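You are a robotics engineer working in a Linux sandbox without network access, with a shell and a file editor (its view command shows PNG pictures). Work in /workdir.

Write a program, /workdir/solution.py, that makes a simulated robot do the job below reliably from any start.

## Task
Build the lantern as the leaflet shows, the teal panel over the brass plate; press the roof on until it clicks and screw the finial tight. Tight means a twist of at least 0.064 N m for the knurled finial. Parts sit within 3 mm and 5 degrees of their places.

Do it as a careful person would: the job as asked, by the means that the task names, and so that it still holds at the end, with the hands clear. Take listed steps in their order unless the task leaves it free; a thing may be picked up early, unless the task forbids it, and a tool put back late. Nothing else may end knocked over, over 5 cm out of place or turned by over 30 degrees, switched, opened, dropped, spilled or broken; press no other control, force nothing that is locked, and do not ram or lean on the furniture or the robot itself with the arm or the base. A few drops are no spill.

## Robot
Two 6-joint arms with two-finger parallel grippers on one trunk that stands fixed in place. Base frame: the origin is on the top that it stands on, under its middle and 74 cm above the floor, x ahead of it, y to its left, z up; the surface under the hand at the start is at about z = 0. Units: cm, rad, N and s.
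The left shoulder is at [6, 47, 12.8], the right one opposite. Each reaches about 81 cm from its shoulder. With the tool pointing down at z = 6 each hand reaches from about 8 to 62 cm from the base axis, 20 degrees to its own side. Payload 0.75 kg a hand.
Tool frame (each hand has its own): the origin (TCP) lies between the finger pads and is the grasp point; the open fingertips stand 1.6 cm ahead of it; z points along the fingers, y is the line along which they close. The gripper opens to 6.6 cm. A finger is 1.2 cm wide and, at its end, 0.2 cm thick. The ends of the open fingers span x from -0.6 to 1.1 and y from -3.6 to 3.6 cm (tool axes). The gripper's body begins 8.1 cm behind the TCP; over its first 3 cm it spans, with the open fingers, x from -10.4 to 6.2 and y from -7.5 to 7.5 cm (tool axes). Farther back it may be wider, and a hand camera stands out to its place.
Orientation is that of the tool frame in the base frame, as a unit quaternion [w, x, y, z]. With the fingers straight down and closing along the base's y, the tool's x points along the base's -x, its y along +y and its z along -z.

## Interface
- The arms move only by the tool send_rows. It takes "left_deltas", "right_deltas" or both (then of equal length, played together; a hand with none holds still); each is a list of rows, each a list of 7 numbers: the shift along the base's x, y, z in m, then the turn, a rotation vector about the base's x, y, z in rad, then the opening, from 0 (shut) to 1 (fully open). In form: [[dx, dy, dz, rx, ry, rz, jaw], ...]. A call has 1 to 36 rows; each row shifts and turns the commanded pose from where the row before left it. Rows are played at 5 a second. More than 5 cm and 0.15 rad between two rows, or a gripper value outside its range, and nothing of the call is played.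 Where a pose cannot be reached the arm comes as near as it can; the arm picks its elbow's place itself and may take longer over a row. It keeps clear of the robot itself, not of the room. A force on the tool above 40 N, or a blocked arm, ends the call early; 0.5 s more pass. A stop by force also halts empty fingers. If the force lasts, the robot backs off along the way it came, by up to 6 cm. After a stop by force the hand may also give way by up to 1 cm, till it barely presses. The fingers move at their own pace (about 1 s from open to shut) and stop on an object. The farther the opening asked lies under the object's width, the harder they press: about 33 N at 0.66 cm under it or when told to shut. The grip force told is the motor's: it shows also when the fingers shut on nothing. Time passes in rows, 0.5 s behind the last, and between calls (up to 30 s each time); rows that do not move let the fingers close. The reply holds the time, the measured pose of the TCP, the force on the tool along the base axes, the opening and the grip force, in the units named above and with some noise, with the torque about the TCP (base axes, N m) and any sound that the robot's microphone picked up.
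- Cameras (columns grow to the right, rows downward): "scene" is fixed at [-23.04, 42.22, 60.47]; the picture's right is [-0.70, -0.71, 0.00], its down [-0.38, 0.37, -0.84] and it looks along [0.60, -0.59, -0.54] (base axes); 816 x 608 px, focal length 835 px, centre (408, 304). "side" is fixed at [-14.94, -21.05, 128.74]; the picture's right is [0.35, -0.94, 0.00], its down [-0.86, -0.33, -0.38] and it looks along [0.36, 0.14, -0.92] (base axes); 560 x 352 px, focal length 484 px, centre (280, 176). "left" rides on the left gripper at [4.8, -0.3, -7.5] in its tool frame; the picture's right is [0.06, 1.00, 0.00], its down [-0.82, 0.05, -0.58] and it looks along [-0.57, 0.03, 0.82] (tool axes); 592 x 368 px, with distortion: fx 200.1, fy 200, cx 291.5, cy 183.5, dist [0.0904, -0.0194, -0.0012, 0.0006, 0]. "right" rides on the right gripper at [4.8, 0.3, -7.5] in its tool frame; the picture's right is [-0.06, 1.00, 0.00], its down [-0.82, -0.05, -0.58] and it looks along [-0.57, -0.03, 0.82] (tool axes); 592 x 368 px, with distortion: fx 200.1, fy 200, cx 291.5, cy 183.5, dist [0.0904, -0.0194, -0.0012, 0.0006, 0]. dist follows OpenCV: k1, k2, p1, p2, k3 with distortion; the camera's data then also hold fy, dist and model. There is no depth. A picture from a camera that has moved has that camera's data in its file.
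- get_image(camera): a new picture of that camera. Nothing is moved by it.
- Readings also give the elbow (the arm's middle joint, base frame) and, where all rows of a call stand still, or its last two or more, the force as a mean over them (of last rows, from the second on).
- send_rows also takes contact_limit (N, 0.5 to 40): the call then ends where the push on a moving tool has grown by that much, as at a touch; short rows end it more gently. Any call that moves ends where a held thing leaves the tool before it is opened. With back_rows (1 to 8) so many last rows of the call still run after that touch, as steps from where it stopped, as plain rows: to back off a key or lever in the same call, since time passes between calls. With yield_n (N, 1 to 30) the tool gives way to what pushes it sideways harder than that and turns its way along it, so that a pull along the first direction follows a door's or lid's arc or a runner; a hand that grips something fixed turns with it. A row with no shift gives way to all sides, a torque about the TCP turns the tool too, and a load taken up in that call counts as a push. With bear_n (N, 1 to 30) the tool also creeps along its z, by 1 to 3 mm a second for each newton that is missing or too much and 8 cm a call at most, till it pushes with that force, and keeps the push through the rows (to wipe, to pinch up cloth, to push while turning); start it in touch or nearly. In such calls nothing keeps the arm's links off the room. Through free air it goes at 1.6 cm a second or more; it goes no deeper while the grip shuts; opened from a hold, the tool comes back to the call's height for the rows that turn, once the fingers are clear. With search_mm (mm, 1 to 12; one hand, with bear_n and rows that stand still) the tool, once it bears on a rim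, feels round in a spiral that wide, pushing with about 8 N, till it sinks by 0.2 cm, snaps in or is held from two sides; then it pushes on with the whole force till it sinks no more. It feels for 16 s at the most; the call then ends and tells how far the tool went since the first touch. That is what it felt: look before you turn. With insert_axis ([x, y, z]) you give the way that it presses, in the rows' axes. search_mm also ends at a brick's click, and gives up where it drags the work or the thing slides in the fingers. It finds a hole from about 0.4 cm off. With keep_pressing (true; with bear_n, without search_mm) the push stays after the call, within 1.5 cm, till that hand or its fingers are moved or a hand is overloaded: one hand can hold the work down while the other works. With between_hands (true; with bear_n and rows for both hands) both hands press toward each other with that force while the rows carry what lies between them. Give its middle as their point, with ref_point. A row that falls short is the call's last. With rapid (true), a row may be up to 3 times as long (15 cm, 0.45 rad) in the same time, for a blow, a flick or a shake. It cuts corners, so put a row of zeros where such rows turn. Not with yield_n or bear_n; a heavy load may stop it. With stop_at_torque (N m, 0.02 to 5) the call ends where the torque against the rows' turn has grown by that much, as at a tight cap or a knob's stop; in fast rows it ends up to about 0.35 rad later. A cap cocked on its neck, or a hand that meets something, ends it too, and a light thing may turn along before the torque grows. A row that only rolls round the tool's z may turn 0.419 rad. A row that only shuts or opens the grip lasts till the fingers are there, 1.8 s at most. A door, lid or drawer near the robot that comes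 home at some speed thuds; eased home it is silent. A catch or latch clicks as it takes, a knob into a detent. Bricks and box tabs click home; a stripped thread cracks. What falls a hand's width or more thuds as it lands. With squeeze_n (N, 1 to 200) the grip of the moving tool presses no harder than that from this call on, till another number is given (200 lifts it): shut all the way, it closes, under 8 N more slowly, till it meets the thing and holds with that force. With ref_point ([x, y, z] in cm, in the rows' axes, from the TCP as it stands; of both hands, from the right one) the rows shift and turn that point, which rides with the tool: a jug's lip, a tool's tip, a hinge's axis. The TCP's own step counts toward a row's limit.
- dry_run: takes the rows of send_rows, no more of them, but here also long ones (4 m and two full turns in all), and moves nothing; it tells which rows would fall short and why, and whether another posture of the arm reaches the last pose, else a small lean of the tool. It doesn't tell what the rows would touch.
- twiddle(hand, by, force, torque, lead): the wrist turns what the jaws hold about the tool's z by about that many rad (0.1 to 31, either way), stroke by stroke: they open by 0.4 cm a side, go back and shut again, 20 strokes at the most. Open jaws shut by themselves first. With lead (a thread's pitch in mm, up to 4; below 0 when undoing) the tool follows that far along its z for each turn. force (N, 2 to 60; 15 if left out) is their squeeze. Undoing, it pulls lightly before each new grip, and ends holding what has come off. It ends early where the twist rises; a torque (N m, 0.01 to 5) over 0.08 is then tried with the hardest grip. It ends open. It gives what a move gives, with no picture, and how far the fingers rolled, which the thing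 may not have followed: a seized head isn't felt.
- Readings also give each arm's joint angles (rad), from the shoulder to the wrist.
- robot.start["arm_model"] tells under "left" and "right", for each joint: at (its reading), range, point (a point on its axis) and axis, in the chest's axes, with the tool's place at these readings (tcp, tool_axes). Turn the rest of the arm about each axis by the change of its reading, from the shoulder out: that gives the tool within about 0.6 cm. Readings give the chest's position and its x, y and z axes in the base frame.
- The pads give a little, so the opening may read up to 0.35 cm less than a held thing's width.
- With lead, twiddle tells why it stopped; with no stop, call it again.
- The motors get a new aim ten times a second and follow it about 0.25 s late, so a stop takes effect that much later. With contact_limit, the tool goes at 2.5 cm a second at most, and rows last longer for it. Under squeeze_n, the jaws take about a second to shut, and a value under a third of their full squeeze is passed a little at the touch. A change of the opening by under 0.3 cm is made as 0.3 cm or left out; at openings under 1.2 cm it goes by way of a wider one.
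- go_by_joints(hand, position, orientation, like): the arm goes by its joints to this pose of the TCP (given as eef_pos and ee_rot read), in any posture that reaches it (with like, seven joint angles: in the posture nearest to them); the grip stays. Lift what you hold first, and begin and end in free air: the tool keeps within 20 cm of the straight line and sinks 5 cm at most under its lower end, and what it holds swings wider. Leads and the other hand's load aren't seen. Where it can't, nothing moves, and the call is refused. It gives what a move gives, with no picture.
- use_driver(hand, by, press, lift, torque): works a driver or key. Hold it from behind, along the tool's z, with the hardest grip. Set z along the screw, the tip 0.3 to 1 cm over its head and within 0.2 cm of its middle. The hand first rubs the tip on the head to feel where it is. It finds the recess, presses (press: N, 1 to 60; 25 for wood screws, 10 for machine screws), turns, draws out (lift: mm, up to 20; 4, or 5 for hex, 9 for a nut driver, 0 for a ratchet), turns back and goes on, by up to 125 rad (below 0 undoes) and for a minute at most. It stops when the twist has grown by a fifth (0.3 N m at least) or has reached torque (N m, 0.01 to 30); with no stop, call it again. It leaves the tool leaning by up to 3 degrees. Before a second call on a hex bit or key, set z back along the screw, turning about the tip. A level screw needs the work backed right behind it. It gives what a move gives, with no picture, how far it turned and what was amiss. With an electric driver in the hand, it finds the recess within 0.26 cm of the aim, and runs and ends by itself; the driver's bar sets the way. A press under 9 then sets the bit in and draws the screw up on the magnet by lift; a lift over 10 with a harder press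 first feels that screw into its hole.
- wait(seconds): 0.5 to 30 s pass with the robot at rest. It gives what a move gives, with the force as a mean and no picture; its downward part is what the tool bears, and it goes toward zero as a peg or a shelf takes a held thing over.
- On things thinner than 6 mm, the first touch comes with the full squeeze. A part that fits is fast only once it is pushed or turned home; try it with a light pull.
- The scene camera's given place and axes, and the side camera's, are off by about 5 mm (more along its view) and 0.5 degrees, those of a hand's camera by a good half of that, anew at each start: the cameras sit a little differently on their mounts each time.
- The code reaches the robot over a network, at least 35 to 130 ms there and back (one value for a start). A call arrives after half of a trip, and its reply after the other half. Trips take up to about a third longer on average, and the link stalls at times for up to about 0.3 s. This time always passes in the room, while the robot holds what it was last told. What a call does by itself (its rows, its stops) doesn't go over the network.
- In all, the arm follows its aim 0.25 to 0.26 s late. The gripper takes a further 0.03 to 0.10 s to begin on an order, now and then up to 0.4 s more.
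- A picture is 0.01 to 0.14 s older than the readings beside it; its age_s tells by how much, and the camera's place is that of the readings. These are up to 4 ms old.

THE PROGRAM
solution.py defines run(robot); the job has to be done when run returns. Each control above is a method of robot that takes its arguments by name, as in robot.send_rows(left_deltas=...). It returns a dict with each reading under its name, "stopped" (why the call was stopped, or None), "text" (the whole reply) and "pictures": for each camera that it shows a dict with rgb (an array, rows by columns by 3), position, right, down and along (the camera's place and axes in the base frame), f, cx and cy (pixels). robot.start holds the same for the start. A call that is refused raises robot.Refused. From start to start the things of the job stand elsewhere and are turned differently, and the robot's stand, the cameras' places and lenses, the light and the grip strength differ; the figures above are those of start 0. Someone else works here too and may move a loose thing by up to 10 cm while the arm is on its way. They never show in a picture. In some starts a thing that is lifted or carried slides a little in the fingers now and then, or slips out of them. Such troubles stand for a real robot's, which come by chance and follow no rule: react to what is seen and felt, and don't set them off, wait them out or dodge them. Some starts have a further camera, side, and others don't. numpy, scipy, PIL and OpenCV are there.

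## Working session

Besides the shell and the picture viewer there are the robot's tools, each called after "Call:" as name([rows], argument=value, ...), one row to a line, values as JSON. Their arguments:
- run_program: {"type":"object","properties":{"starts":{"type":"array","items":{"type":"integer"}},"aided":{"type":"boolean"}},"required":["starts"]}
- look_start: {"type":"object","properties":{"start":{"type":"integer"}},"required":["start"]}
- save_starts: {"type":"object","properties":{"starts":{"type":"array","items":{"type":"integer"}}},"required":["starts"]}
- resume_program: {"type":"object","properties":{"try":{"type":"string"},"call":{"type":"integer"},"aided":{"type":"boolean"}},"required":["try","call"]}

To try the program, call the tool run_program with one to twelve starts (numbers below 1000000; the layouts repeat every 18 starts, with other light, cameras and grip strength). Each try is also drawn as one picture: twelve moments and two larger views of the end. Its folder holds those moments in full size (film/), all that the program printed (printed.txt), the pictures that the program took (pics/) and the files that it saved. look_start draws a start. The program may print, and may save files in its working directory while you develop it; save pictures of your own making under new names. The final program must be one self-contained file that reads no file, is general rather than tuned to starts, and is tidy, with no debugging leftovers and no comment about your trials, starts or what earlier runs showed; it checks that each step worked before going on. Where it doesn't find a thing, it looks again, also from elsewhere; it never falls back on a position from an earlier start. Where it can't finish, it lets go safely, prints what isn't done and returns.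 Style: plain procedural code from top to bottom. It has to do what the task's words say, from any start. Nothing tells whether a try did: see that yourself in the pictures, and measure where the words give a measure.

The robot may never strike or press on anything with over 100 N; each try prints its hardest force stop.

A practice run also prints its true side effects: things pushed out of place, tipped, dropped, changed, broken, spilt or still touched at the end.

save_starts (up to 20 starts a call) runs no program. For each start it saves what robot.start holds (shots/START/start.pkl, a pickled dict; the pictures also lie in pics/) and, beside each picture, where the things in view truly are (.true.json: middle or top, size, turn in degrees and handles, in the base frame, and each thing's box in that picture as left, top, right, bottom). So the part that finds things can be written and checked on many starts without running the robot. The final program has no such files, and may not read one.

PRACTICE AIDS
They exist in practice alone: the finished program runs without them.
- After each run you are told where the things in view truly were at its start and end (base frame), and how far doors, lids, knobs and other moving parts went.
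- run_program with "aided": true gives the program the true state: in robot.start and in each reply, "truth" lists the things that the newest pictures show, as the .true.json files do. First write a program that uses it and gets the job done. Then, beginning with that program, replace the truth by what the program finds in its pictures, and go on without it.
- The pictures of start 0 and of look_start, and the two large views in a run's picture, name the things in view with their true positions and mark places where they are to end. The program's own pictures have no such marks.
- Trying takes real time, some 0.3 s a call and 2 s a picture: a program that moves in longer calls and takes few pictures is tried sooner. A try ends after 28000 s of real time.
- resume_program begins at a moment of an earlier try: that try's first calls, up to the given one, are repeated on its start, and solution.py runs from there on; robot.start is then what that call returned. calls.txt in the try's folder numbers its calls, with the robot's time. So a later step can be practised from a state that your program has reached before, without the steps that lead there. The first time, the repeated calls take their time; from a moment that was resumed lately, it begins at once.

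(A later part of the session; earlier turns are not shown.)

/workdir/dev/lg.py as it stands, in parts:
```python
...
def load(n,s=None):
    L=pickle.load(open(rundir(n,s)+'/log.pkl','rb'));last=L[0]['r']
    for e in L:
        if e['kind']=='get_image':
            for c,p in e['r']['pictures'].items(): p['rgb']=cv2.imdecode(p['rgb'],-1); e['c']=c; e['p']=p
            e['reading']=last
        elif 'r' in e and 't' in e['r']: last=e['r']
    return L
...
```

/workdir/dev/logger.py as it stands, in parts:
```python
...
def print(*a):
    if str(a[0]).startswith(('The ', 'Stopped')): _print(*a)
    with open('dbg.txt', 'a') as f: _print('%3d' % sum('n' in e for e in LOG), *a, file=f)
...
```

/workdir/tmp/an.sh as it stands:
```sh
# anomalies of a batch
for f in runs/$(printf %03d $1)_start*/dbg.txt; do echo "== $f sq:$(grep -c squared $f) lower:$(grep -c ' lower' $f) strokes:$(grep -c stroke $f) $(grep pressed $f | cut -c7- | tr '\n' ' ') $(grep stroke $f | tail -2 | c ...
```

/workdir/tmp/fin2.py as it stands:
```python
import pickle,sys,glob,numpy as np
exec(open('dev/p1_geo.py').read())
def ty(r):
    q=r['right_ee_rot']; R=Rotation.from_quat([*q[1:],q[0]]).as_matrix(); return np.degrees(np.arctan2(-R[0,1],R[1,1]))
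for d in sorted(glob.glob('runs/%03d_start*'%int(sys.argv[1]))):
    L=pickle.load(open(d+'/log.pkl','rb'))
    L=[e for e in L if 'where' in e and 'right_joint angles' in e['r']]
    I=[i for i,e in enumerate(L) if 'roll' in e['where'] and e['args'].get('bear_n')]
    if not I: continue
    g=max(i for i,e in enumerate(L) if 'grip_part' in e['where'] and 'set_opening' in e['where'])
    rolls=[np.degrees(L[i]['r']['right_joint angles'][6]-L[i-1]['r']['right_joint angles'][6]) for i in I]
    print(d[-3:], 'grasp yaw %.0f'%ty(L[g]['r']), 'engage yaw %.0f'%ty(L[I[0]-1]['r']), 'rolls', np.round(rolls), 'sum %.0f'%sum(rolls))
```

Call:
run_program(starts=[136,137,138,139,140,141,142,143,144,145,146,147])

```text
start 136: the program ran to its end; ended at 489 s after 316 calls; force stops 0; side effects: none; picture: runs/071_start136/film.png
truly, at the start (base frame, cm): lantern frame middle [34.9, -9.0, 4.8], turned 22.0 degrees; teal lantern panel middle [36.4, 18.2, 4.5], turned -91.0 degrees; pink lantern panel middle [26.1, 18.4, 4.5], turned -91.0 degrees; brown lantern panel middle [41.1, 18.1, 4.5], turned -91.0 degrees; gold lantern panel middle [31.1, 18.3, 4.5], turned -91.0 degrees; battery candle middle [26.4, -27.2, 3.9], turned -88.0 degrees; lantern roof middle [36.6, -34.0, 3.2], turned -88.0 degrees; knurled finial middle [26.2, -36.2, 2.1], turned -88.0 degrees; panel tray middle [33.7, 18.2, 0.9], turned -91.0 degrees; fretwork lantern leaflet middle [58.5, -2.9, 13.3], turned -88.0 degrees; lantern tray middle [32.1, -33.1, 0.6], turned -88.0 degrees; pink t-shirt middle [31.5, 50.7, 2.2], its own corners (two of the hem, then the upper outer ends) [[33.8, 45.7, 0.3], [30.9, 51.1, 0.2], [37.7, 54.0, 0.1], [20.0, 46.3, 0.2]], the middle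 of its top edge [28.0, 55.2, 0.2], 22% lying open
truly, at the end (base frame, cm): lantern frame middle [17.1, 1.1, 4.8], turned 1.0 degrees; teal lantern panel middle [17.2, -2.3, 5.6], turned 1.0 degrees; pink lantern panel middle [20.6, 1.2, 5.6], turned -89.0 degrees; brown lantern panel middle [17.1, 4.6, 5.6], turned 1.0 degrees; gold lantern panel middle [13.7, 1.1, 5.6], turned -89.0 degrees; battery candle middle [17.2, 1.1, 5.0], turned -87.0 degrees; lantern roof middle [17.1, 1.2, 11.6], turned -89.0 degrees; knurled finial middle [17.1, 1.2, 14.9], turned 72.0 degrees; lantern tray middle [32.1, -33.1, 0.6], turned -88.0 degrees; panel tray middle [33.7, 18.2, 0.9], turned -91.0 degrees; pink t-shirt middle [31.5, 50.7, 2.2], its own corners (two of the hem, then the upper outer ends) [[33.8, 45.7, 0.3], [30.9, 51.1, 0.2], [37.7, 54.0, 0.1], [20.0, 46.3, 0.2]], the middle of its top edge [28.0, 55.2, 0.2], 22% lying open; fretwork lantern leaflet middle [58.5, -2.9, 13.3], turned -88.0 degrees
The lantern is built.
real 453 s, cpu 33 s

start 137: the program ran to its end; ended at 592 s after 349 calls; force stops 0; side effects: none; picture: runs/071_start137/film.png
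truly, at the start (base frame, cm): lantern frame middle [34.3, -5.1, 4.8], turned 171.0 degrees; teal lantern panel middle [38.0, 20.4, 4.5], turned -90.0 degrees; pink lantern panel middle [27.7, 20.4, 4.5], turned -90.0 degrees; brown lantern panel middle [42.7, 20.3, 4.5], turned -90.0 degrees; gold lantern panel middle [32.7, 20.4, 4.5], turned -90.0 degrees; battery candle middle [27.1, -24.9, 3.9], turned -84.0 degrees; lantern roof middle [37.8, -30.9, 3.2], turned -84.0 degrees; knurled finial middle [27.5, -33.9, 2.1], turned -84.0 degrees; panel tray middle [35.4, 20.4, 0.9], turned -90.0 degrees; lantern tray middle [33.2, -30.3, 0.6], turned -84.0 degrees; fretwork lantern leaflet middle [60.7, -4.5, 13.3], turned -90.0 degrees
truly, at the end (base frame, cm): lantern frame middle [16.0, 0.9, 4.8], turned 110.0 degrees; teal lantern panel middle [19.1, 2.0, 5.6], turned -70.0 degrees; pink lantern panel middle [14.7, 4.1, 5.6], turned 20.0 degrees; brown lantern panel middle [12.7, -0.2, 5.6], turned -70.0 degrees; gold lantern panel middle [17.1, -2.3, 5.6], turned 20.0 degrees; battery candle middle [15.9, 0.9, 5.0], turned -65.0 degrees; lantern roof middle [15.9, 0.9, 11.6], turned -70.0 degrees; knurled finial middle [15.9, 0.9, 14.9], turned 118.0 degrees; lantern tray middle [33.2, -30.3, 0.6], turned -84.0 degrees; panel tray middle [35.4, 20.4, 0.9], turned -90.0 degrees; pink t-shirt middle [31.5, 50.7, 2.2], its own corners (two of the hem, then the upper outer ends) [[33.8, 45.6, 0.3], [30.9, 51.1, 0.2], [37.7, 53.9, 0.1], [20.0, 46.3, 0.2]], the middle of its top edge [28.0, 55.2, 0.2], 22% lying open; fretwork lantern leaflet middle [60.7, -4.5, 13.3], turned -90.0 degrees
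The lantern is built.
real 518 s, cpu 39 s

start 138: the program ran to its end; ended at 492 s after 289 calls; force stops 0; side effects: none; picture: runs/071_start138/film.png
truly, at the start (base frame, cm): lantern frame middle [27.4, -4.4, 4.8], turned 71.0 degrees; teal lantern panel middle [36.5, 24.6, 4.5], turned -88.0 degrees; pink lantern panel middle [26.2, 24.3, 4.5], turned -88.0 degrees; brown lantern panel middle [41.2, 24.7, 4.5], turned -88.0 degrees; gold lantern panel middle [31.2, 24.4, 4.5], turned -88.0 degrees; battery candle middle [27.3, -23.4, 3.9], turned -90.0 degrees; lantern roof middle [37.3, -30.3, 3.2], turned -90.0 degrees; knurled finial middle [26.8, -32.4, 2.1], turned -90.0 degrees; panel tray middle [33.9, 24.5, 0.9], turned -88.0 degrees; lantern tray middle [32.8, -29.3, 0.6], turned -90.0 degrees; fretwork lantern leaflet middle [59.7, -0.1, 13.3], turned -89.0 degrees; pink t-shirt middle [31.5, 50.7, 2.2], its own corners (two of the hem, then the upper outer ends) [[33.8, 45.7, 0.3], [30.9, 51.1, 0.2], [37.7, 54.0, 0.1], [20.0, 46.3, 0.2]], the middle of its top edge [28.0, 55.2, 0.2], 22% lying open
truly, at the end (base frame, cm): lantern frame middle [15.7, -0.8, 4.8], turned 9.0 degrees; teal lantern panel middle [16.2, -4.1, 5.6], turned 9.0 degrees; pink lantern panel middle [19.1, -0.2, 5.6], turned -81.0 degrees; brown lantern panel middle [15.1, 2.7, 5.6], turned 9.0 degrees; gold lantern panel middle [12.2, -1.3, 5.6], turned -81.0 degrees; battery candle middle [15.7, -0.7, 5.0], turned -81.0 degrees; lantern roof middle [15.7, -0.7, 11.6], turned -81.0 degrees; knurled finial middle [15.7, -0.7, 14.9], turned 101.0 degrees; lantern tray middle [32.8, -29.3, 0.6], turned -90.0 degrees; panel tray middle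 [33.9, 24.5, 0.9], turned -88.0 degrees; pink t-shirt middle [31.5, 50.7, 2.2], its own corners (two of the hem, then the upper outer ends) [[33.8, 45.7, 0.3], [30.9, 51.1, 0.2], [37.7, 54.0, 0.1], [20.0, 46.3, 0.2]], the middle of its top edge [28.0, 55.2, 0.2], 22% lying open; fretwork lantern leaflet middle [59.7, -0.1, 13.3], turned -89.0 degrees
The lantern is built.
real 431 s, cpu 30 s

start 139: the program ran to its end; ended at 466 s after 274 calls; force stops 0; side effects: none; picture: runs/071_start139/film.png
truly, at the start (base frame, cm): lantern frame middle [27.1, 4.7, 4.8], turned 167.0 degrees; teal lantern panel middle [36.6, 26.3, 4.5], turned -82.0 degrees; pink lantern panel middle [26.4, 24.9, 4.5], turned -82.0 degrees; brown lantern panel middle [41.2, 27.0, 4.5], turned -82.0 degrees; gold lantern panel middle [31.3, 25.6, 4.5], turned -82.0 degrees; battery candle middle [27.9, -14.6, 3.9], turned -87.0 degrees; lantern roof middle [38.2, -21.1, 3.2], turned -87.0 degrees; knurled finial middle [27.8, -23.6, 2.1], turned -87.0 degrees; panel tray middle [33.9, 26.0, 0.9], turned -82.0 degrees; lantern tray middle [33.7, -20.3, 0.6], turned -87.0 degrees; fretwork lantern leaflet middle [60.9, 3.5, 13.3], turned -88.0 degrees; pink t-shirt middle [31.5, 60.7, 2.2], its own corners (two of the hem, then the upper outer ends) [[33.8, 55.6, 0.3], [30.9, 61.1, 0.2], [37.7, 63.9, 0.1], [20.0, 56.3, 0.2]], the middle of its top edge [28.0, 65.2, 0.2], 22% lying open
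truly, at the end (base frame, cm): lantern frame middle [16.7, 0.7, 4.8], turned 108.0 degrees; teal lantern panel middle [19.9, 1.7, 5.6], turned -72.0 degrees; pink lantern panel middle [15.7, 4.0, 5.6], turned 18.0 degrees; brown lantern panel middle [13.4, -0.4, 5.6], turned -72.0 degrees; gold lantern panel middle [17.7, -2.6, 5.6], turned 18.0 degrees; battery candle middle [16.7, 0.7, 5.0], turned -70.0 degrees; lantern roof middle [16.7, 0.7, 11.6], turned -72.0 degrees; knurled finial middle [16.7, 0.7, 14.9], turned 98.0 degrees; panel tray middle [33.9, 26.0, 0.9], turned -82.0 degrees; lantern tray middle [33.7, -20.3, 0.6], turned -87.0 degrees; pink t-shirt middle [31.5, 60.7, 2.2], its own corners (two of the hem, then the upper outer ends) [[33.8, 55.6, 0.3], [30.9, 61.1, 0.2], [37.7, 63.9, 0.1], [20.0, 56.3, 0.2]], the middle of its top edge [28.0, 65.2, 0.2], 22% lying open; fretwork lantern leaflet middle [60.9, 3.5, 13.3], turned -88.0 degrees
The lantern is built.
real 416 s, cpu 30 s

start 140: the program ran to its end; ended at 497 s after 300 calls; force stops 0; side effects: none; picture: runs/071_start140/film.png
truly, at the start (base frame, cm): lantern frame middle [32.9, -5.5, 4.8], turned -173.0 degrees; teal lantern panel middle [37.0, 15.7, 4.5], turned -94.0 degrees; pink lantern panel middle [26.8, 16.4, 4.5], turned -94.0 degrees; brown lantern panel middle [41.7, 15.4, 4.5], turned -94.0 degrees; gold lantern panel middle [31.8, 16.0, 4.5], turned -94.0 degrees; battery candle middle [26.1, -26.8, 3.9], turned -79.0 degrees; lantern roof middle [37.2, -31.8, 3.2], turned -79.0 degrees; knurled finial middle [27.3, -35.7, 2.1], turned -79.0 degrees; lantern tray middle [32.6, -31.6, 0.6], turned -79.0 degrees; panel tray middle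 [34.4, 15.9, 0.9], turned -94.0 degrees; fretwork lantern leaflet middle [61.4, -4.0, 13.3], turned -90.0 degrees
truly, at the end (base frame, cm): lantern frame middle [15.6, -0.1, 4.8], turned -152.0 degrees; teal lantern panel middle [14.0, 2.9, 5.6], turned 28.0 degrees; pink lantern panel middle [12.6, -1.8, 5.6], turned -62.0 degrees; brown lantern panel middle [17.2, -3.2, 5.6], turned 28.0 degrees; gold lantern panel middle [18.7, 1.4, 5.6], turned -62.0 degrees; battery candle middle [15.6, -0.1, 5.0], turned -52.0 degrees; lantern roof middle [15.6, -0.2, 11.6], turned -62.0 degrees; knurled finial middle [15.6, -0.2, 14.9], turned 124.0 degrees; lantern tray middle [32.6, -31.6, 0.6], turned -79.0 degrees; panel tray middle [34.2, 15.9, 0.9], turned -94.0 degrees; pink t-shirt middle [31.5, 50.7, 2.2], its own corners (two of the hem, then the upper outer ends) [[33.8, 45.6, 0.3], [30.9, 51.1, 0.2], [37.7, 53.9, 0.1], [20.0, 46.3, 0.2]], the middle of its top edge [28.0, 55.2, 0.2], 22% lying open; fretwork lantern leaflet middle [61.4, -4.0, 13.3], turned -90.0 degrees
The lantern is built.
real 423 s, cpu 33 s

start 141: the program ran to its end; ended at 461 s after 266 calls; force stops 0; side effects: none; picture: runs/071_start141/film.png
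truly, at the start (base frame, cm): lantern frame middle [26.7, 2.4, 4.8], turned 145.0 degrees; teal lantern panel middle [37.2, 23.9, 4.5], turned -91.0 degrees; pink lantern panel middle [26.9, 24.1, 4.5], turned -91.0 degrees; brown lantern panel middle [41.9, 23.9, 4.5], turned -91.0 degrees; gold lantern panel middle [31.9, 24.0, 4.5], turned -91.0 degrees; battery candle middle [27.1, -13.0, 3.9], turned -90.0 degrees; lantern roof middle [37.1, -20.0, 3.2], turned -90.0 degrees; knurled finial middle [26.6, -22.0, 2.1], turned -90.0 degrees; panel tray middle [34.5, 24.0, 0.9], turned -91.0 degrees; lantern tray middle [32.6, -19.0, 0.6], turned -90.0 degrees; fretwork lantern leaflet middle [59.5, 2.5, 13.3], turned -92.0 degrees
truly, at the end (base frame, cm): lantern frame middle [16.1, 0.6, 4.8], turned 108.0 degrees; teal lantern panel middle [19.3, 1.6, 5.6], turned -72.0 degrees; pink lantern panel middle [15.0, 3.9, 5.6], turned 18.0 degrees; brown lantern panel middle [12.8, -0.5, 5.6], turned -72.0 degrees; gold lantern panel middle [17.1, -2.6, 5.6], turned 18.0 degrees; battery candle middle [16.0, 0.6, 5.0], turned -74.0 degrees; lantern roof middle [16.1, 0.6, 11.6], turned -72.0 degrees; panel tray middle [34.3, 24.0, 0.9], turned -91.0 degrees; lantern tray middle [32.6, -19.0, 0.6], turned -90.0 degrees; pink t-shirt middle [31.5, 60.7, 2.2], its own corners (two of the hem, then the upper outer ends) [[33.8, 55.6, 0.3], [30.9, 61.1, 0.2], [37.7, 63.9, 0.1], [20.0, 56.3, 0.2]], the middle of its top edge [28.0, 65.2, 0.2], 22% lying open; fretwork lantern leaflet middle [59.5, 2.5, 13.3], turned -92.0 degrees
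The lantern is built.
real 401 s, cpu 26 s

start 142: the program ran to its end; ended at 500 s after 295 calls; force stops 0; side effects: none; picture: runs/071_start142/film.png
truly, at the start (base frame, cm): lantern frame middle [30.1, -1.8, 4.8], turned -4.0 degrees; teal lantern panel middle [38.0, 21.4, 4.5], turned -90.0 degrees; pink lantern panel middle [27.7, 21.5, 4.5], turned -90.0 degrees; brown lantern panel middle [42.7, 21.4, 4.5], turned -90.0 degrees; gold lantern panel middle [32.7, 21.5, 4.5], turned -90.0 degrees; battery candle middle [26.7, -23.4, 3.9], turned -91.0 degrees; lantern roof middle [36.6, -30.6, 3.2], turned -91.0 degrees; knurled finial middle [26.1, -32.4, 2.1], turned -91.0 degrees; panel tray middle [35.4, 21.5, 0.9], turned -90.0 degrees; lantern tray middle [32.1, -29.5, 0.6], turned -91.0 degrees; fretwork lantern leaflet middle [60.4, -4.5, 13.3], turned -90.0 degrees; pink t-shirt middle [31.5, 50.7, 2.2], its own corners (two of the hem, then the upper outer ends) [[33.8, 45.6, 0.3], [30.9, 51.1, 0.2], [37.7, 53.9, 0.1], [20.0, 46.3, 0.2]], the middle of its top edge [28.0, 55.2, 0.2], 22% lying open
truly, at the end (base frame, cm): lantern frame middle [15.7, -0.2, 4.8], turned -48.0 degrees; teal lantern panel middle [13.2, -2.5, 5.6], turned -48.0 degrees; pink lantern panel middle [18.0, -2.8, 5.6], turned 42.0 degrees; brown lantern panel middle [18.4, 2.1, 5.6], turned -48.0 degrees; gold lantern panel middle [13.4, 2.3, 5.6], turned 42.0 degrees; battery candle middle [15.7, -0.1, 5.0], turned -51.0 degrees; lantern roof middle [15.8, -0.2, 11.6], turned -48.0 degrees; knurled finial middle [15.8, -0.2, 14.9], turned 128.0 degrees; lantern tray middle [32.1, -29.5, 0.6], turned -91.0 degrees; panel tray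 middle [35.3, 21.5, 0.9], turned -90.0 degrees; pink t-shirt middle [31.5, 50.7, 2.2], its own corners (two of the hem, then the upper outer ends) [[33.8, 45.6, 0.3], [30.9, 51.1, 0.2], [37.7, 53.9, 0.1], [20.0, 46.3, 0.2]], the middle of its top edge [28.0, 55.2, 0.2], 22% lying open; fretwork lantern leaflet middle [60.4, -4.5, 13.3], turned -90.0 degrees
The lantern is built.
real 440 s, cpu 30 s

start 143: the program ran to its end; ended at 553 s after 334 calls; force stops 0; side effects: none; picture: runs/071_start143/film.png
truly, at the start (base frame, cm): lantern frame middle [33.1, -3.1, 4.8], turned -153.0 degrees; teal lantern panel middle [36.1, 23.3, 4.5], turned -90.0 degrees; pink lantern panel middle [25.8, 23.3, 4.5], turned -90.0 degrees; brown lantern panel middle [40.8, 23.3, 4.5], turned -90.0 degrees; gold lantern panel middle [30.8, 23.3, 4.5], turned -90.0 degrees; battery candle middle [28.6, -23.4, 3.9], turned -87.0 degrees; lantern roof middle [39.0, -29.9, 3.2], turned -87.0 degrees; knurled finial middle [28.6, -32.4, 2.1], turned -87.0 degrees; panel tray middle [33.5, 23.3, 0.9], turned -90.0 degrees; lantern tray middle [34.4, -29.1, 0.6], turned -87.0 degrees; fretwork lantern leaflet middle [60.4, -7.0, 13.3], turned -93.0 degrees; pink t-shirt middle [31.5, 50.7, 2.2], its own corners (two of the hem, then the upper outer ends) [[33.8, 45.7, 0.3], [30.9, 51.1, 0.2], [37.7, 54.0, 0.1], [20.0, 46.3, 0.2]], the middle of its top edge [28.0, 55.2, 0.2], 22% lying open
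truly, at the end (base frame, cm): lantern frame middle [16.5, 1.3, 4.8], turned -143.0 degrees; teal lantern panel middle [14.5, 4.1, 5.6], turned 37.0 degrees; pink lantern panel middle [13.8, -0.8, 5.6], turned -53.0 degrees; brown lantern panel middle [18.6, -1.5, 5.6], turned 37.0 degrees; gold lantern panel middle [19.2, 3.4, 5.6], turned -53.0 degrees; battery candle middle [16.6, 1.3, 5.0], turned -49.0 degrees; lantern roof middle [16.5, 1.3, 11.6], turned -53.0 degrees; knurled finial middle [16.5, 1.3, 14.9], turned 133.0 degrees; lantern tray middle [34.4, -29.1, 0.6], turned -87.0 degrees; panel tray middle [33.5, 23.3, 0.9], turned -90.0 degrees; pink t-shirt middle [31.5, 50.7, 2.2], its own corners (two of the hem, then the upper outer ends) [[33.8, 45.7, 0.3], [30.9, 51.1, 0.2], [37.7, 54.0, 0.1], [20.0, 46.3, 0.2]], the middle of its top edge [28.0, 55.2, 0.2], 22% lying open; fretwork lantern leaflet middle [60.4, -7.0, 13.3], turned -93.0 degrees
The lantern is built.
real 499 s, cpu 37 s

start 144: the program ran to its end; ended at 504 s after 311 calls; force stops 0; side effects: none; picture: runs/071_start144/film.png
truly, at the start (base frame, cm): lantern frame middle [26.9, -8.7, 4.8], turned 23.0 degrees; teal lantern panel middle [36.8, 16.6, 4.5], turned -98.0 degrees; pink lantern panel middle [26.6, 18.0, 4.5], turned -98.0 degrees; brown lantern panel middle [41.5, 15.9, 4.5], turned -98.0 degrees; gold lantern panel middle [31.6, 17.3, 4.5], turned -98.0 degrees; battery candle middle [27.1, -28.5, 3.9], turned -86.0 degrees; lantern roof middle [37.5, -34.9, 3.2], turned -86.0 degrees; knurled finial middle [27.1, -37.5, 2.1], turned -86.0 degrees; panel tray middle [34.2, 16.9, 0.9], turned -98.0 degrees; lantern tray middle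 [32.9, -34.1, 0.6], turned -86.0 degrees; fretwork lantern leaflet middle [59.8, -5.7, 13.3], turned -90.0 degrees
truly, at the end (base frame, cm): lantern frame middle [15.4, -0.2, 4.8], turned 30.0 degrees; teal lantern panel middle [17.0, -3.1, 5.6], turned 30.0 degrees; pink lantern panel middle [18.3, 1.6, 5.6], turned -60.0 degrees; brown lantern panel middle [13.6, 2.9, 5.6], turned 30.0 degrees; gold lantern panel middle [12.3, -1.8, 5.6], turned -60.0 degrees; battery candle middle [15.3, -0.1, 5.0], turned -58.0 degrees; lantern roof middle [15.3, -0.1, 11.6], turned -60.0 degrees; knurled finial middle [15.3, -0.1, 14.9], turned 101.0 degrees; lantern tray middle [32.9, -34.1, 0.6], turned -86.0 degrees; panel tray middle [34.2, 16.9, 0.9], turned -98.0 degrees; pink t-shirt middle [31.5, 50.7, 2.2], its own corners (two of the hem, then the upper outer ends) [[33.8, 45.7, 0.3], [30.9, 51.1, 0.2], [37.7, 54.0, 0.1], [20.0, 46.3, 0.2]], the middle of its top edge [28.0, 55.2, 0.2], 22% lying open; fretwork lantern leaflet middle [59.8, -5.7, 13.3], turned -90.0 degrees
The lantern is built.
real 451 s, cpu 36 s

start 145: the program ran to its end; ended at 477 s after 302 calls; force stops 0; side effects: none; picture: runs/071_start145/film.png
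truly, at the start (base frame, cm): lantern frame middle [29.9, -2.0, 4.8], turned -14.0 degrees; teal lantern panel middle [36.4, 24.1, 4.5], turned -95.0 degrees; pink lantern panel middle [26.2, 25.0, 4.5], turned -95.0 degrees; brown lantern panel middle [41.1, 23.7, 4.5], turned -95.0 degrees; gold lantern panel middle [31.2, 24.5, 4.5], turned -95.0 degrees; battery candle middle [28.9, -18.4, 3.9], turned -87.0 degrees; lantern roof middle [39.2, -24.9, 3.2], turned -87.0 degrees; knurled finial middle [28.8, -27.4, 2.1], turned -87.0 degrees; panel tray middle [33.8, 24.3, 0.9], turned -95.0 degrees; lantern tray middle [34.7, -24.1, 0.6], turned -87.0 degrees; fretwork lantern leaflet middle [60.5, -0.8, 13.3], turned -92.0 degrees; pink t-shirt middle [31.5, 50.7, 2.2], its own corners (two of the hem, then the upper outer ends) [[33.8, 45.6, 0.3], [30.9, 51.1, 0.2], [37.7, 53.9, 0.1], [20.0, 46.3, 0.2]], the middle of its top edge [28.0, 55.2, 0.2], 22% lying open
truly, at the end (base frame, cm): lantern frame middle [16.0, 0.4, 4.8], turned -68.0 degrees; teal lantern panel middle [12.9, -0.9, 5.6], turned -68.0 degrees; pink lantern panel middle [17.4, -2.7, 5.6], turned 22.0 degrees; brown lantern panel middle [19.3, 1.7, 5.6], turned -68.0 degrees; gold lantern panel middle [14.8, 3.6, 5.6], turned 22.0 degrees; battery candle middle [16.1, 0.4, 5.0], turned -61.0 degrees; lantern roof middle [16.1, 0.4, 11.6], turned -68.0 degrees; knurled finial middle [16.1, 0.4, 14.9], turned 111.0 degrees; lantern tray middle [34.7, -24.1, 0.6], turned -87.0 degrees; panel tray middle [33.7, 24.3, 0.9], turned -95.0 degrees; pink t-shirt middle [31.5, 50.7, 2.2], its own corners (two of the hem, then the upper outer ends) [[33.8, 45.6, 0.3], [30.9, 51.1, 0.2], [37.7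, 53.9, 0.1], [20.0, 46.3, 0.2]], the middle of its top edge [28.0, 55.2, 0.2], 22% lying open; fretwork lantern leaflet middle [60.5, -0.8, 13.3], turned -92.0 degrees
The lantern is built.
real 441 s, cpu 31 s

start 146: the program ran to its end; ended at 519 s after 313 calls; force stops 0; side effects: none; picture: runs/071_start146/film.png
truly, at the start (base frame, cm): lantern frame middle [28.4, -5.2, 4.8], turned -155.0 degrees; teal lantern panel middle [38.3, 19.8, 4.5], turned -90.0 degrees; pink lantern panel middle [28.0, 19.7, 4.5], turned -90.0 degrees; brown lantern panel middle [43.0, 19.8, 4.5], turned -90.0 degrees; gold lantern panel middle [33.0, 19.8, 4.5], turned -90.0 degrees; battery candle middle [28.3, -29.1, 3.9], turned -85.0 degrees; lantern roof middle [38.9, -35.1, 3.2], turned -85.0 degrees; knurled finial middle [28.6, -38.1, 2.1], turned -85.0 degrees; panel tray middle [35.6, 19.8, 0.9], turned -90.0 degrees; fretwork lantern leaflet middle [59.6, -10.2, 13.3], turned -90.0 degrees; lantern tray middle [34.3, -34.5, 0.6], turned -85.0 degrees; pink t-shirt middle [31.5, 45.7, 2.2], its own corners (two of the hem, then the upper outer ends) [[33.8, 40.7, 0.3], [30.9, 46.1, 0.2], [37.7, 49.0, 0.1], [20.0, 41.3, 0.2]], the middle of its top edge [28.0, 50.2, 0.2], 22% lying open
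truly, at the end (base frame, cm): lantern frame middle [16.0, -0.7, 4.8], turned -147.0 degrees; teal lantern panel middle [14.1, 2.1, 5.6], turned 33.0 degrees; pink lantern panel middle [13.2, -2.7, 5.6], turned -57.0 degrees; brown lantern panel middle [17.9, -3.7, 5.6], turned 33.0 degrees; gold lantern panel middle [18.9, 1.0, 5.6], turned -57.0 degrees; battery candle middle [16.1, -0.9, 5.0], turned -49.0 degrees; lantern roof middle [16.0, -0.8, 11.6], turned -57.0 degrees; knurled finial middle [16.0, -0.8, 14.9], turned 126.0 degrees; lantern tray middle [34.3, -34.5, 0.6], turned -85.0 degrees; panel tray middle [35.6, 19.8, 0.9], turned -90.0 degrees; pink t-shirt middle [31.5, 45.7, 2.2], its own corners (two of the hem, then the upper outer ends) [[33.8, 40.7, 0.3], [30.9, 46.1, 0.2], [37.7, 49.0, 0.1], [20.0, 41.3, 0.2]], the middle of its top edge [28.0, 50.2, 0.2], 22% lying open; fretwork lantern leaflet middle [59.6, -10.2, 13.3], turned -90.0 degrees
The lantern is built.
real 452 s, cpu 31 s

start 147: the program ran to its end; ended at 477 s after 287 calls; force stops 0; side effects: none; picture: runs/071_start147/film.png
truly, at the start (base frame, cm): lantern frame middle [32.4, 1.5, 4.8], turned 88.0 degrees; teal lantern panel middle [37.1, 24.1, 4.5], turned -92.0 degrees; pink lantern panel middle [26.8, 24.5, 4.5], turned -92.0 degrees; brown lantern panel middle [41.8, 23.9, 4.5], turned -92.0 degrees; gold lantern panel middle [31.8, 24.3, 4.5], turned -92.0 degrees; battery candle middle [30.0, -17.1, 3.9], turned -91.0 degrees; lantern roof middle [39.9, -24.2, 3.2], turned -91.0 degrees; knurled finial middle [29.3, -26.1, 2.1], turned -91.0 degrees; lantern tray middle [35.4, -23.2, 0.6], turned -91.0 degrees; panel tray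 middle [34.5, 24.2, 0.9], turned -92.0 degrees; fretwork lantern leaflet middle [61.1, 14.4, 13.3], turned -91.0 degrees; pink t-shirt middle [31.5, 60.7, 2.2], its own corners (two of the hem, then the upper outer ends) [[33.8, 55.7, 0.3], [30.9, 61.1, 0.2], [37.7, 64.0, 0.1], [20.0, 56.3, 0.2]], the middle of its top edge [28.0, 65.2, 0.2], 22% lying open
truly, at the end (base frame, cm): lantern frame middle [16.1, 0.1, 4.8], turned 41.0 degrees; teal lantern panel middle [18.4, -2.4, 5.6], turned 41.0 degrees; pink lantern panel middle [18.7, 2.4, 5.6], turned -49.0 degrees; brown lantern panel middle [13.8, 2.7, 5.6], turned 42.0 degrees; gold lantern panel middle [13.6, -2.2, 5.6], turned -49.0 degrees; battery candle middle [16.1, 0.1, 5.0], turned -49.0 degrees; lantern roof middle [16.1, 0.1, 11.6], turned -48.0 degrees; knurled finial middle [16.1, 0.1, 14.9], turned 125.0 degrees; lantern tray middle [35.4, -23.2, 0.6], turned -91.0 degrees; panel tray middle [34.4, 24.2, 0.9], turned -92.0 degrees; fretwork lantern leaflet middle [61.1, 14.4, 13.3], turned -91.0 degrees; pink t-shirt middle [31.5, 60.7, 2.2], its own corners (two of the hem, then the upper outer ends) [[33.8, 55.7, 0.3], [30.9, 61.1, 0.2], [37.7, 64.0, 0.1], [20.0, 56.3, 0.2]], the middle of its top edge [28.0, 65.2, 0.2], 22% lying open
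The lantern is built.
real 417 s, cpu 28 s
```

```bash
cd /workdir; sh tmp/an.sh 71 5 | cut -c1-150; python tmp/fin2.py 71; ls runs/071_start141/film
```

```text
== runs/071_start136/dbg.txt sq:0 lower:12 strokes:8 pressed 26 snap  stop M -0.16 w stop M -0.06 w 
== runs/071_start137/dbg.txt sq:2 lower:13 strokes:8 pressed 26 snap  stop M -0.14 w stop M -0.08 w 
== runs/071_start138/dbg.txt sq:0 lower:12 strokes:8 pressed 26 snap  stop M -0.12 w stop M -0.06 w 
== runs/071_start139/dbg.txt sq:0 lower:12 strokes:8 pressed 26 snap  stop M -0.06 w stop M -0.04 w 
== runs/071_start140/dbg.txt sq:0 lower:12 strokes:8 pressed 26 snap  stop M -0.13 w stop M -0.01 w 
== runs/071_start141/dbg.txt sq:0 lower:11 strokes:8 pressed 26 snap  stop M -0.15 w stop M -0.07 w 
== runs/071_start142/dbg.txt sq:0 lower:11 strokes:8 pressed 26 snap  stop M -0.04 w stop M -0.02 w 
== runs/071_start143/dbg.txt sq:0 lower:15 strokes:8 pressed 26 snap  stop M -0.19 w stop M -0.19 w 
== runs/071_start144/dbg.txt sq:0 lower:13 strokes:8 pressed 26 snap  stop M -0.07 w stop M -0.05 w 
== runs/071_start145/dbg.txt sq:0 lower:11 strokes:8 pressed 26 snap  stop M -0.04 w stop M -0.06 w 
== runs/071_start146/dbg.txt sq:0 lower:12 strokes:8 pressed 26 snap  stop M -0.08 w stop M -0.02 w 
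== runs/071_start147/dbg.txt sq:0 lower:12 strokes:8 pressed 26 snap  stop M -0.04 w stop M -0.02 w 
136 grasp yaw 6 engage yaw -135 rolls [286. 286. 286. 286. 286. 286. 286. 209.   4.] sum 2216
137 grasp yaw -5 engage yaw -140 rolls [286. 286. 287. 286. 286. 286. 286. 176.   2.] sum 2181
138 grasp yaw -3 engage yaw -140 rolls [286. 286. 286. 286. 286. 286. 286. 189.   3.] sum 2194
139 grasp yaw 0 engage yaw -137 rolls [286. 286. 286. 286. 286. 286. 286. 199.   4.] sum 2205
140 grasp yaw -0 engage yaw -142 rolls [286. 286. 286. 286. 286. 286. 286. 170.   5.] sum 2179
141 grasp yaw -3 engage yaw -141 rolls [286. 286. 286. 286. 286. 286. 286. 191.   6.] sum 2199
142 grasp yaw -7 engage yaw -140 rolls [286. 286. 286. 286. 286. 286. 286. 167.   5.] sum 2173
143 grasp yaw -7 engage yaw -142 rolls [286. 286. 286. 286. 286. 286. 286. 202.  13.] sum 2218
144 grasp yaw 0 engage yaw -141 rolls [286. 286. 286. 286. 286. 286. 286. 192.   5.] sum 2197
145 grasp yaw -6 engage yaw -144 rolls [286. 286. 286. 286. 286. 286. 286. 180.   4.] sum 2187
146 grasp yaw -4 engage yaw -142 rolls [286. 286. 286. 286. 286. 286. 285. 167.   3.] sum 2172
147 grasp yaw -2 engage yaw -136 rolls [286. 286. 286. 286. 286. 286. 286. 167.   5.] sum 2176
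00_0s.png
01_23s.png
02_46s.png
03_74s.png
04_97s.png
05_125s.png
06_151s.png
07_191s.png
08_241s.png
09_301s.png
10_374s.png
11_461s.png
```

View /workdir/runs/071_start141/film.png

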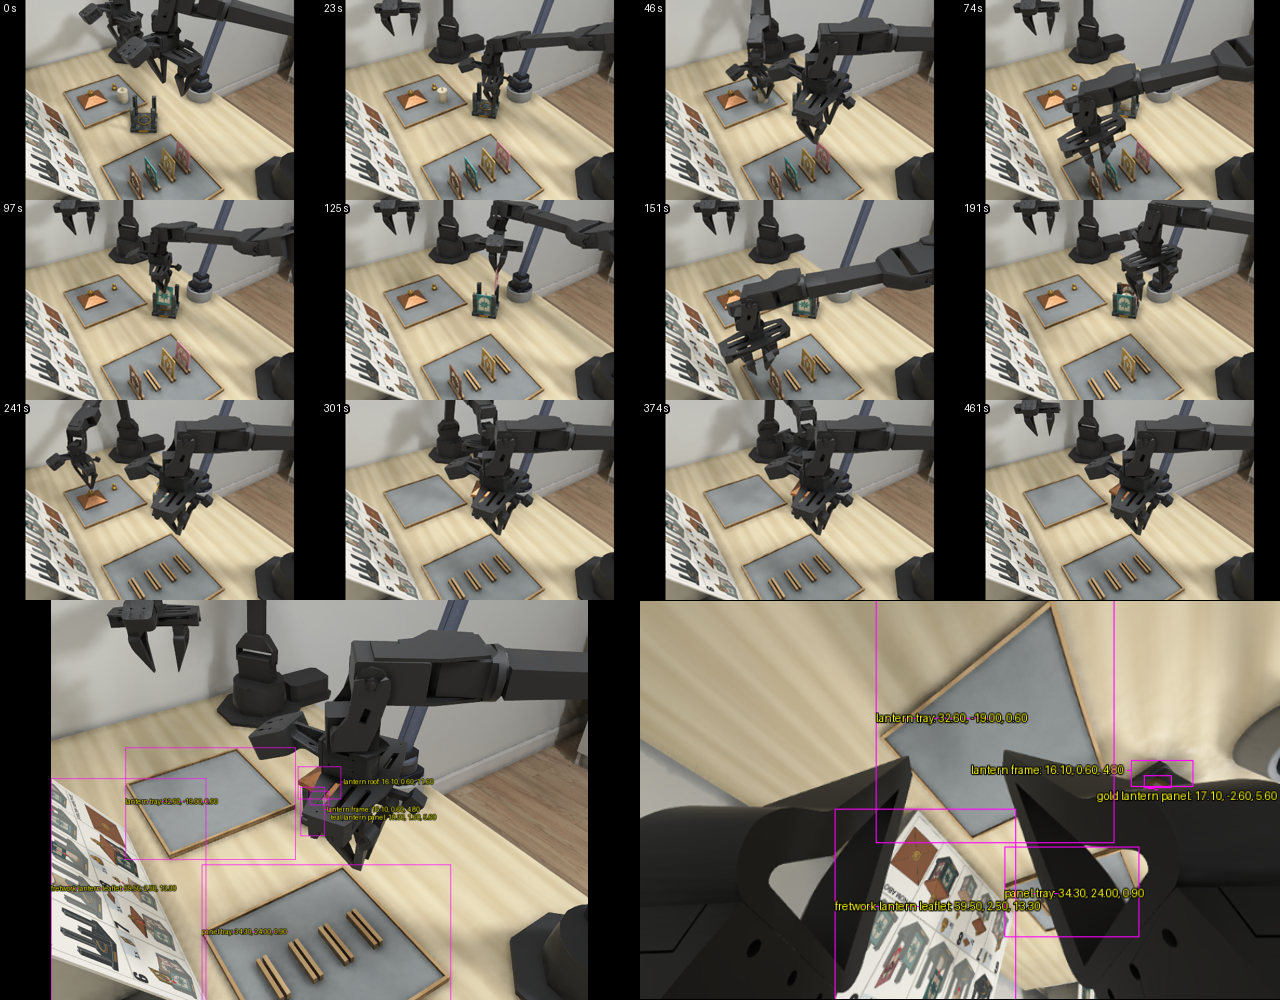

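```bash
cd /workdir && ls runs/071_start141/pics | tail -3; tail -5 runs/071_start141/dbg.txt | cut -c1-160; python - <<'E'
import pickle,cv2
L=pickle.load(open('runs/071_start141/log.pkl','rb'))
e=[e for e in L if e['kind']=='get_image'][-1]
im=cv2.imdecode(e['r']['pictures']['right']['rgb'],1)[:,:,::-1]
cv2.imwrite('tmp/a.png',cv2.resize(im,None,fx=1.3,fy=1.3)); print(e['n'])
E
```

```text
301_right.png
303_right.json
303_right.png
256    [call 256 send_rows stopped: stopped in row 24 (right hand): the torque grew by the amount asked; the commanded pose is now the measured one]
256   stroke stop M -0.15 w 2.06 left 0.06
263    [call 263 send_rows stopped: stopped in row 4 (right hand): the torque grew by the amount asked; the commanded pose is now the measured one]
263   stroke stop M -0.07 w 2.06 left 0.06
265 The lantern is built.
261
```

View /workdir/tmp/a.png

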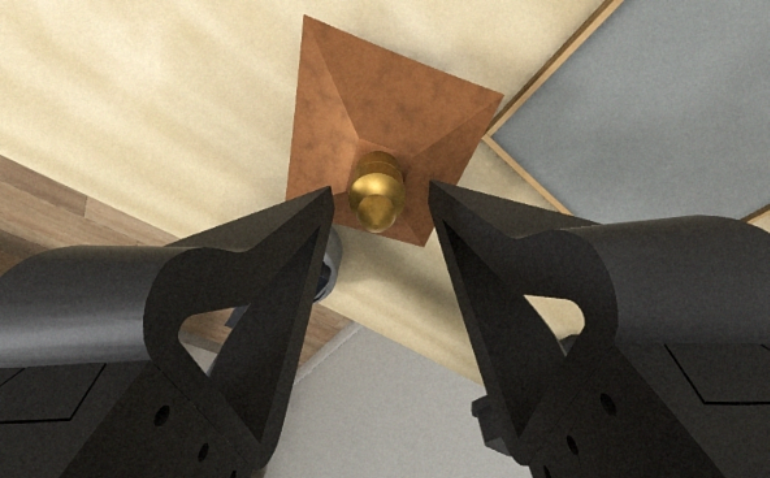

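```bash
cd /workdir && cat dev/p4_see.py
```

```text
# ---------------------------------------------------------------- pictures

# Each colour's tone (log of red / green, of blue / green and of green), and its spread in saturation, hue and brightness.
COLOURS = {
    "black": ((0.01, -0.01, 3.4), (0.1, 0.1, 0.5)),
    "iron": ((-0.06, 0.04, 4.0), (0.06, 0.04, 0.45)),
    "cream": ((0.03, -0.1, 5.1), (0.045, 0.032, 0.5)),
    "copper": ((0.34, -0.33, 4.5), (0.07, 0.035, 0.45)),
    "brass": ((0.19, -0.54, 4.45), (0.15, 0.04, 0.6)),
    "teal": ((-0.46, 0.03, 4.6), (0.15, 0.05, 0.5)),
    "pink": ((0.29, 0.045, 4.6), (0.07, 0.045, 0.5)),
    "gold": ((0.175, -0.44, 4.55), (0.105, 0.025, 0.5)),
    "brown": ((0.22, -0.165, 4.2), (0.07, 0.029, 0.5)),
    "lit iron": ((-0.06, 0.04, 4.9), (0.06, 0.04, 0.25)),
    "lit pink": ((0.15, 0.13, 5.35), (0.1, 0.035, 0.2))}
GAMMA = 1.3
CONTRASTS = np.float32([[0.5, 2.2, 0], [1.0, -2.2, -2.2], [0.2, 0, 2.2]])      # brightness, red - green, blue - green


def project(picture, points):
    """Where points of the base frame show in the picture."""
    lens, seen = picture["lens"], apply(inv(picture["pose"]), points)
    x, y = np.moveaxis(seen[..., :2] / np.maximum(seen[..., 2:], 0.3), -1, 0)
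    k1, k2, p1, p2, k3 = lens.get("dist", np.zeros(5))
    r = np.minimum(x * x + y * y, 3.0)
    gain = 1 + r * (k1 + r * (k2 + r * k3)) + 2 * (p1 * y + p2 * x)
    return np.stack([lens["f"] * (x * gain + p2 * r) + lens["cx"],
                     lens.get("fy", lens["f"]) * (y * gain + p1 * r) + lens["cy"]], -1)


def sample(image, pixels):
    flat = pixels.reshape(-1, 2).astype(np.float32)
    rows = np.resize(flat, (len(flat) // 1000 + 1, 1000, 2))
    values = cv2.remap(image, rows, None, cv2.INTER_LINEAR)
    return values.reshape(-1, *image.shape[2:])[:len(flat)].reshape(*pixels.shape[:-1], *image.shape[2:])


def develop(shot, T, covering=()):
    """A picture ready for use: taken from the pose T, with the pixels marked that the covering solids leave clear."""
    rgb = shot["rgb"].astype(np.float32)
    logs = np.log(cv2.GaussianBlur(rgb, (0, 0), 0.8) + 4)
    picture = dict(lens=shot, pose=T, likeness={}, light=255 * (rgb / 255) ** GAMMA @ CONTRASTS,
                   tones=logs[..., [0, 2, 1]] - logs[..., [1]] * np.float32([1, 1, 0]))
    clear = np.zeros(rgb.shape[:2], np.uint8)
    clear[3:-3, 3:-3] = 1
    for body in covering:
        cv2.fillConvexPoly(clear, cv2.convexHull(project(picture, body["points"]).round().astype(np.int32)), 0)
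    picture["clear"] = cv2.erode(clear, np.ones((5, 5))).astype(np.float32)
    if covering:        # the black fingers in the lower corners show the colour cast
        picture["tones"][..., :2] -= 0.8 * np.median(picture["tones"][-70:-10, np.r_[10:100, -100:-10], :2], axis=(0, 1))
    picture["tones"][..., :2] *= np.exp(0.35 * (picture["tones"][..., 2:] - 4.5))
    return picture


def likeness(picture, colour):
    """For each pixel, from 0 to 1, how well it goes with the colour."""
    if colour not in picture["likeness"]:
        tone, spreads = np.float32(COLOURS[colour])
        a, b = unit(tone[:2])
        off = (picture["tones"] - tone) @ np.float32([[a, -b, 0], [b, a, 0], [0, 0, 1]]) / spreads
        off[..., 1] /= 1 + 2 * np.clip((picture["lens"]["rgb"].max(-1) - 225.0) / 25, 0, 1)      # glare spoils the hue
        picture["likeness"][colour] = 1 / (1 + (np.square(off).sum(-1) / 5) ** 3)
    return picture["likeness"][colour]


def outline(picture, solids, others):
    """Points of the solids' outlines that the picture should show, with their outward normals, colours and
    lengths in pixels, and the share of the whole outline that they make up."""
    eye, rims = picture["pose"][:3, 3], []
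    for body in solids:
        facing = np.einsum("nkj,nj->nk", body["normals"], eye - body["points"])
        rim = facing[:, 0] * facing[:, 1] < 0
        rims.append((body["points"][rim], body["ways"][rim], body["normals"][rim].sum(1), np.full(rim.sum(), body["colour"])))
    points, ways, outward, colours = (np.concatenate(column) for column in zip(*rims))
    normals = unit(np.cross(ways, points - eye))
    normals *= np.sign((normals * outward).sum(1))[:, None]
    pixel = norm(points - eye, axis=1) / picture["lens"]["f"]
    lengths = norm(np.cross(ways, unit(points - eye)), axis=1) / pixel
    rays = np.stack([points + normals * pixel[:, None] * out - eye for out in (-1.5, 0.3, 2.5)])

    def unhidden(bodies):
        depths = [(distance_to(body, eye, rays), (colours == body["colour"]) | ("iron" in colours)) for body in bodies]
        return ~np.any([np.where(alike, np.isfinite(depth[1:]).any(0), (depth < 1).any(0)) for depth, alike in depths], axis=0)

    own = unhidden(solids)
    shown = own & unhidden(others) & (sample(picture["clear"], project(picture, points)) > 0.99)
    return points[shown], normals[shown], colours[shown], lengths[shown], shown.sum() / max(1, own.sum())


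def edge_marks(picture, pixels, ways, colours, offsets):
    """Along each line across the outline: how much each place looks like the edge of a thing of that colour."""
    lines = pixels[:, None] + offsets[:, None] * ways[:, None]
    light = sample(picture["light"], lines)
    slope = norm(gaussian_filter1d(light, 3, axis=1, order=1), axis=-1) * 4
    like = np.zeros(slope.shape)
    for colour in set(colours):
        tones = [tone for tone in (colour, "lit " + colour) if tone in COLOURS]
        like[colours == colour] = np.max([sample(likeness(picture, tone), lines[colours == colour]) for tone in tones], axis=0)
    peaks = (slope >= np.roll(slope, 1, 1)) & (slope > np.roll(slope, -1, 1))
    dark = np.clip((4.3 - sample(picture["tones"], lines)[..., 2]) / 0.3, 0, 1)     # dark edges lose their own colour
    like = np.maximum(like, dark * (colours == "iron")[:, None])
    inside = np.maximum(np.roll(like, 5, 1), np.roll(like, 9, 1))
    outside = np.minimum(np.roll(like, -6, 1), np.roll(like, -10, 1)) * np.where(colours == "cream", 0.6, 1)[:, None]
    marks = peaks * slope ** 2 / (slope ** 2 + np.clip(light[..., 0] / 16, 4, 8) ** 2) * (0.04 + inside * (1 - 0.85 * outside))
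    return marks * (sample(picture["clear"], lines) > 0.5) * (abs(offsets) < offsets[-1] - 2.5)


def fit(picture, solids, guess, doubt, others=(), reach=8.0):
    """Fit the solids' outline to the picture. doubt is the covariance of guess, in its own axes.

    Gives the pose, how much of the outline is shown, its length in pixels, the share of that which lies on edges,
    and what it tells (an inverse covariance).
    """
    T, prior = guess, block_diag(inv(doubt), 1 / 0.5 ** 2)     # the seventh unknown: by how many pixels the edges bloom
    for width in [reach / 2 ** (n / 2) for n in range(12) if reach / 2 ** (n / 2) > 1.2] + [1.0, 0.8]:
        points, normals, colours, lengths, shown = outline(picture, placed(solids, T), others)
        if len(points) < 10:
            return dict(pose=guess, share=0.0, shown=0.0, told=np.zeros((6, 6)))
        pixels = project(picture, points)
        ways = (project(picture, points + normals / 100) - pixels) * 100
        offsets = np.arange(-round(10 * width) - 14, round(10 * width) + 15) / 4
        marks = edge_marks(picture, pixels, unit(ways), colours, offsets)
        local = normals @ T[:3, :3]
        jacobian = np.c_[local, np.cross(apply(inv(T), points), local)] * norm(ways, axis=1, keepdims=True)
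        jacobian = np.c_[jacobian, np.ones(len(points))]
        change, so_far = np.zeros(7), np.r_[gap(guess, T), 0]
        for _ in range(3):
            pull = marks * np.exp(-0.5 * np.square((offsets - (jacobian @ change)[:, None]) / width))
            trust = pull.sum(1) / (pull.sum(1) + 0.15)
            target = pull @ offsets / (pull.sum(1) + 1e-9)
            weighted = jacobian.T * trust * np.minimum(lengths / 2, 1) / (1.2 * width) ** 2
            told = weighted @ jacobian
            change = np.linalg.solve(told + prior, weighted @ target - prior @ so_far)
        T = T @ step(change)
    told = told[:6, :6] - np.outer(told[6, :6], told[6, :6]) / (told + prior)[6, 6]
    return dict(pose=T, share=(trust > 0.55) @ lengths / lengths.sum(), shown=shown, length=lengths.sum(), told=told)


def spread(x, y, z, tilt, yaw):
    """A pose's covariance from its spreads in cm and degrees."""
    return np.diag(np.r_[x, y, z, np.radians([tilt, tilt, yaw])] ** 2)


def camera_pose(shot):
    return pose(shot["position"], Rotation.from_matrix(np.array([shot["right"], shot["down"], shot["along"]]).T).as_matrix())


def calibrate_camera(hand):
    """Find how the hand's camera sits on its mount, from where it sees the fingertips at the start."""
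    start = NOW["robot"].start
    shot = start["pictures"][hand]
    w, x, y, z = start[hand + "_ee_rot"]
    read = pose(start[hand + "_eef_pos"], Rotation.from_quat([x, y, z, w]).as_matrix())
    given = inv(read) @ camera_pose(shot)
    width = NOW["reading"][hand + "_width"]
    tips, rest = placed(fingers(width, 0, 2), inv(given)), placed(fingers(width, 1.9, 5), inv(given))
    found = fit(develop(shot, np.eye(4)), tips, np.eye(4), spread(0.2, 0.2, 0.4, 0.2, 0.2), rest, reach=6)
    ARM[hand]["mount"] = given @ inv(found["pose"])


def hand_picture(hand, shot):
    T = tool(hand)
    return develop(shot, T @ ARM[hand]["mount"], placed(fingers(NOW["reading"][hand + "_width"], 0, 9), T))


def search(picture, name, rest, count=5):
    """Poses of the part, shifted and turned about the vertical from rest, at which the picture has its colour
    inside the outline and not around it; the best first."""
    solids = [s for s in placed(SHAPES[name], rest) if s["colour"] == SHAPES[name][0]["colour"]]
    points = np.vstack([s["points"] for s in solids])
    outward = unit(np.vstack([s["normals"].sum(1) for s in solids]) * np.ptp(points, axis=0))
    lowest, inset = (3.1, 0.85) if name in PANELS and not lies(rest) else (-1, 0.3)     # a panel's foot is hidden by its rack
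    some = np.random.default_rng(0).permutation(np.flatnonzero(points[:, 2] > lowest))[:80]
    probes = np.stack([points[some] - inset * outward[some], points[some] + (inset + 0.4) * outward[some]])
    like = cv2.GaussianBlur(likeness(picture, solids[0]["colour"]) * picture["clear"], (0, 0), 1)
    places = np.array([(x, y, 0) for x in np.arange(4, 50, 0.5) for y in np.arange(-52, 52, 0.5)])
    places = places[norm(places[:, :2] - picture["pose"][:2, 3], axis=1) < 26]
    places = places[sample(like, project(picture, places[:, None] + probes[0, :12])).mean(1) > 0.15]
    scored = []
    for yaw in range(0, 360, 15) if lies(rest) else range(0, SYMMETRY.get(name, 1), 10):
        pixels = project(picture, places[:, None, None] + apply(turn(z=yaw), probes))
        clear = sample(picture["clear"], pixels).sum(2)
        likes = sample(like, pixels)
        if solids[0]["colour"] == "cream":      # that is nearly the table's colour, so a step in tone counts as well
            likes[:, 1] /= 1 + np.square(np.diff(sample(picture["tones"], pixels), axis=1)[:, 0] / (0.05, 0.05, 0.15)).sum(-1)
        means = likes.sum(2) / np.maximum(clear, 55)
        scored += [(score, *place, yaw) for score, place in zip(means[:, 0] - means[:, 1], places) if score > 0.12]
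    poses = []
    for _, *place, yaw in sorted(scored, reverse=True)[:2000]:
        if len(poses) < count and all(norm(T[:3, 3] - place) > 1.4 for T in poses):
            poses.append(upright(*place, yaw))
    return [T @ rest for T in poses]
```

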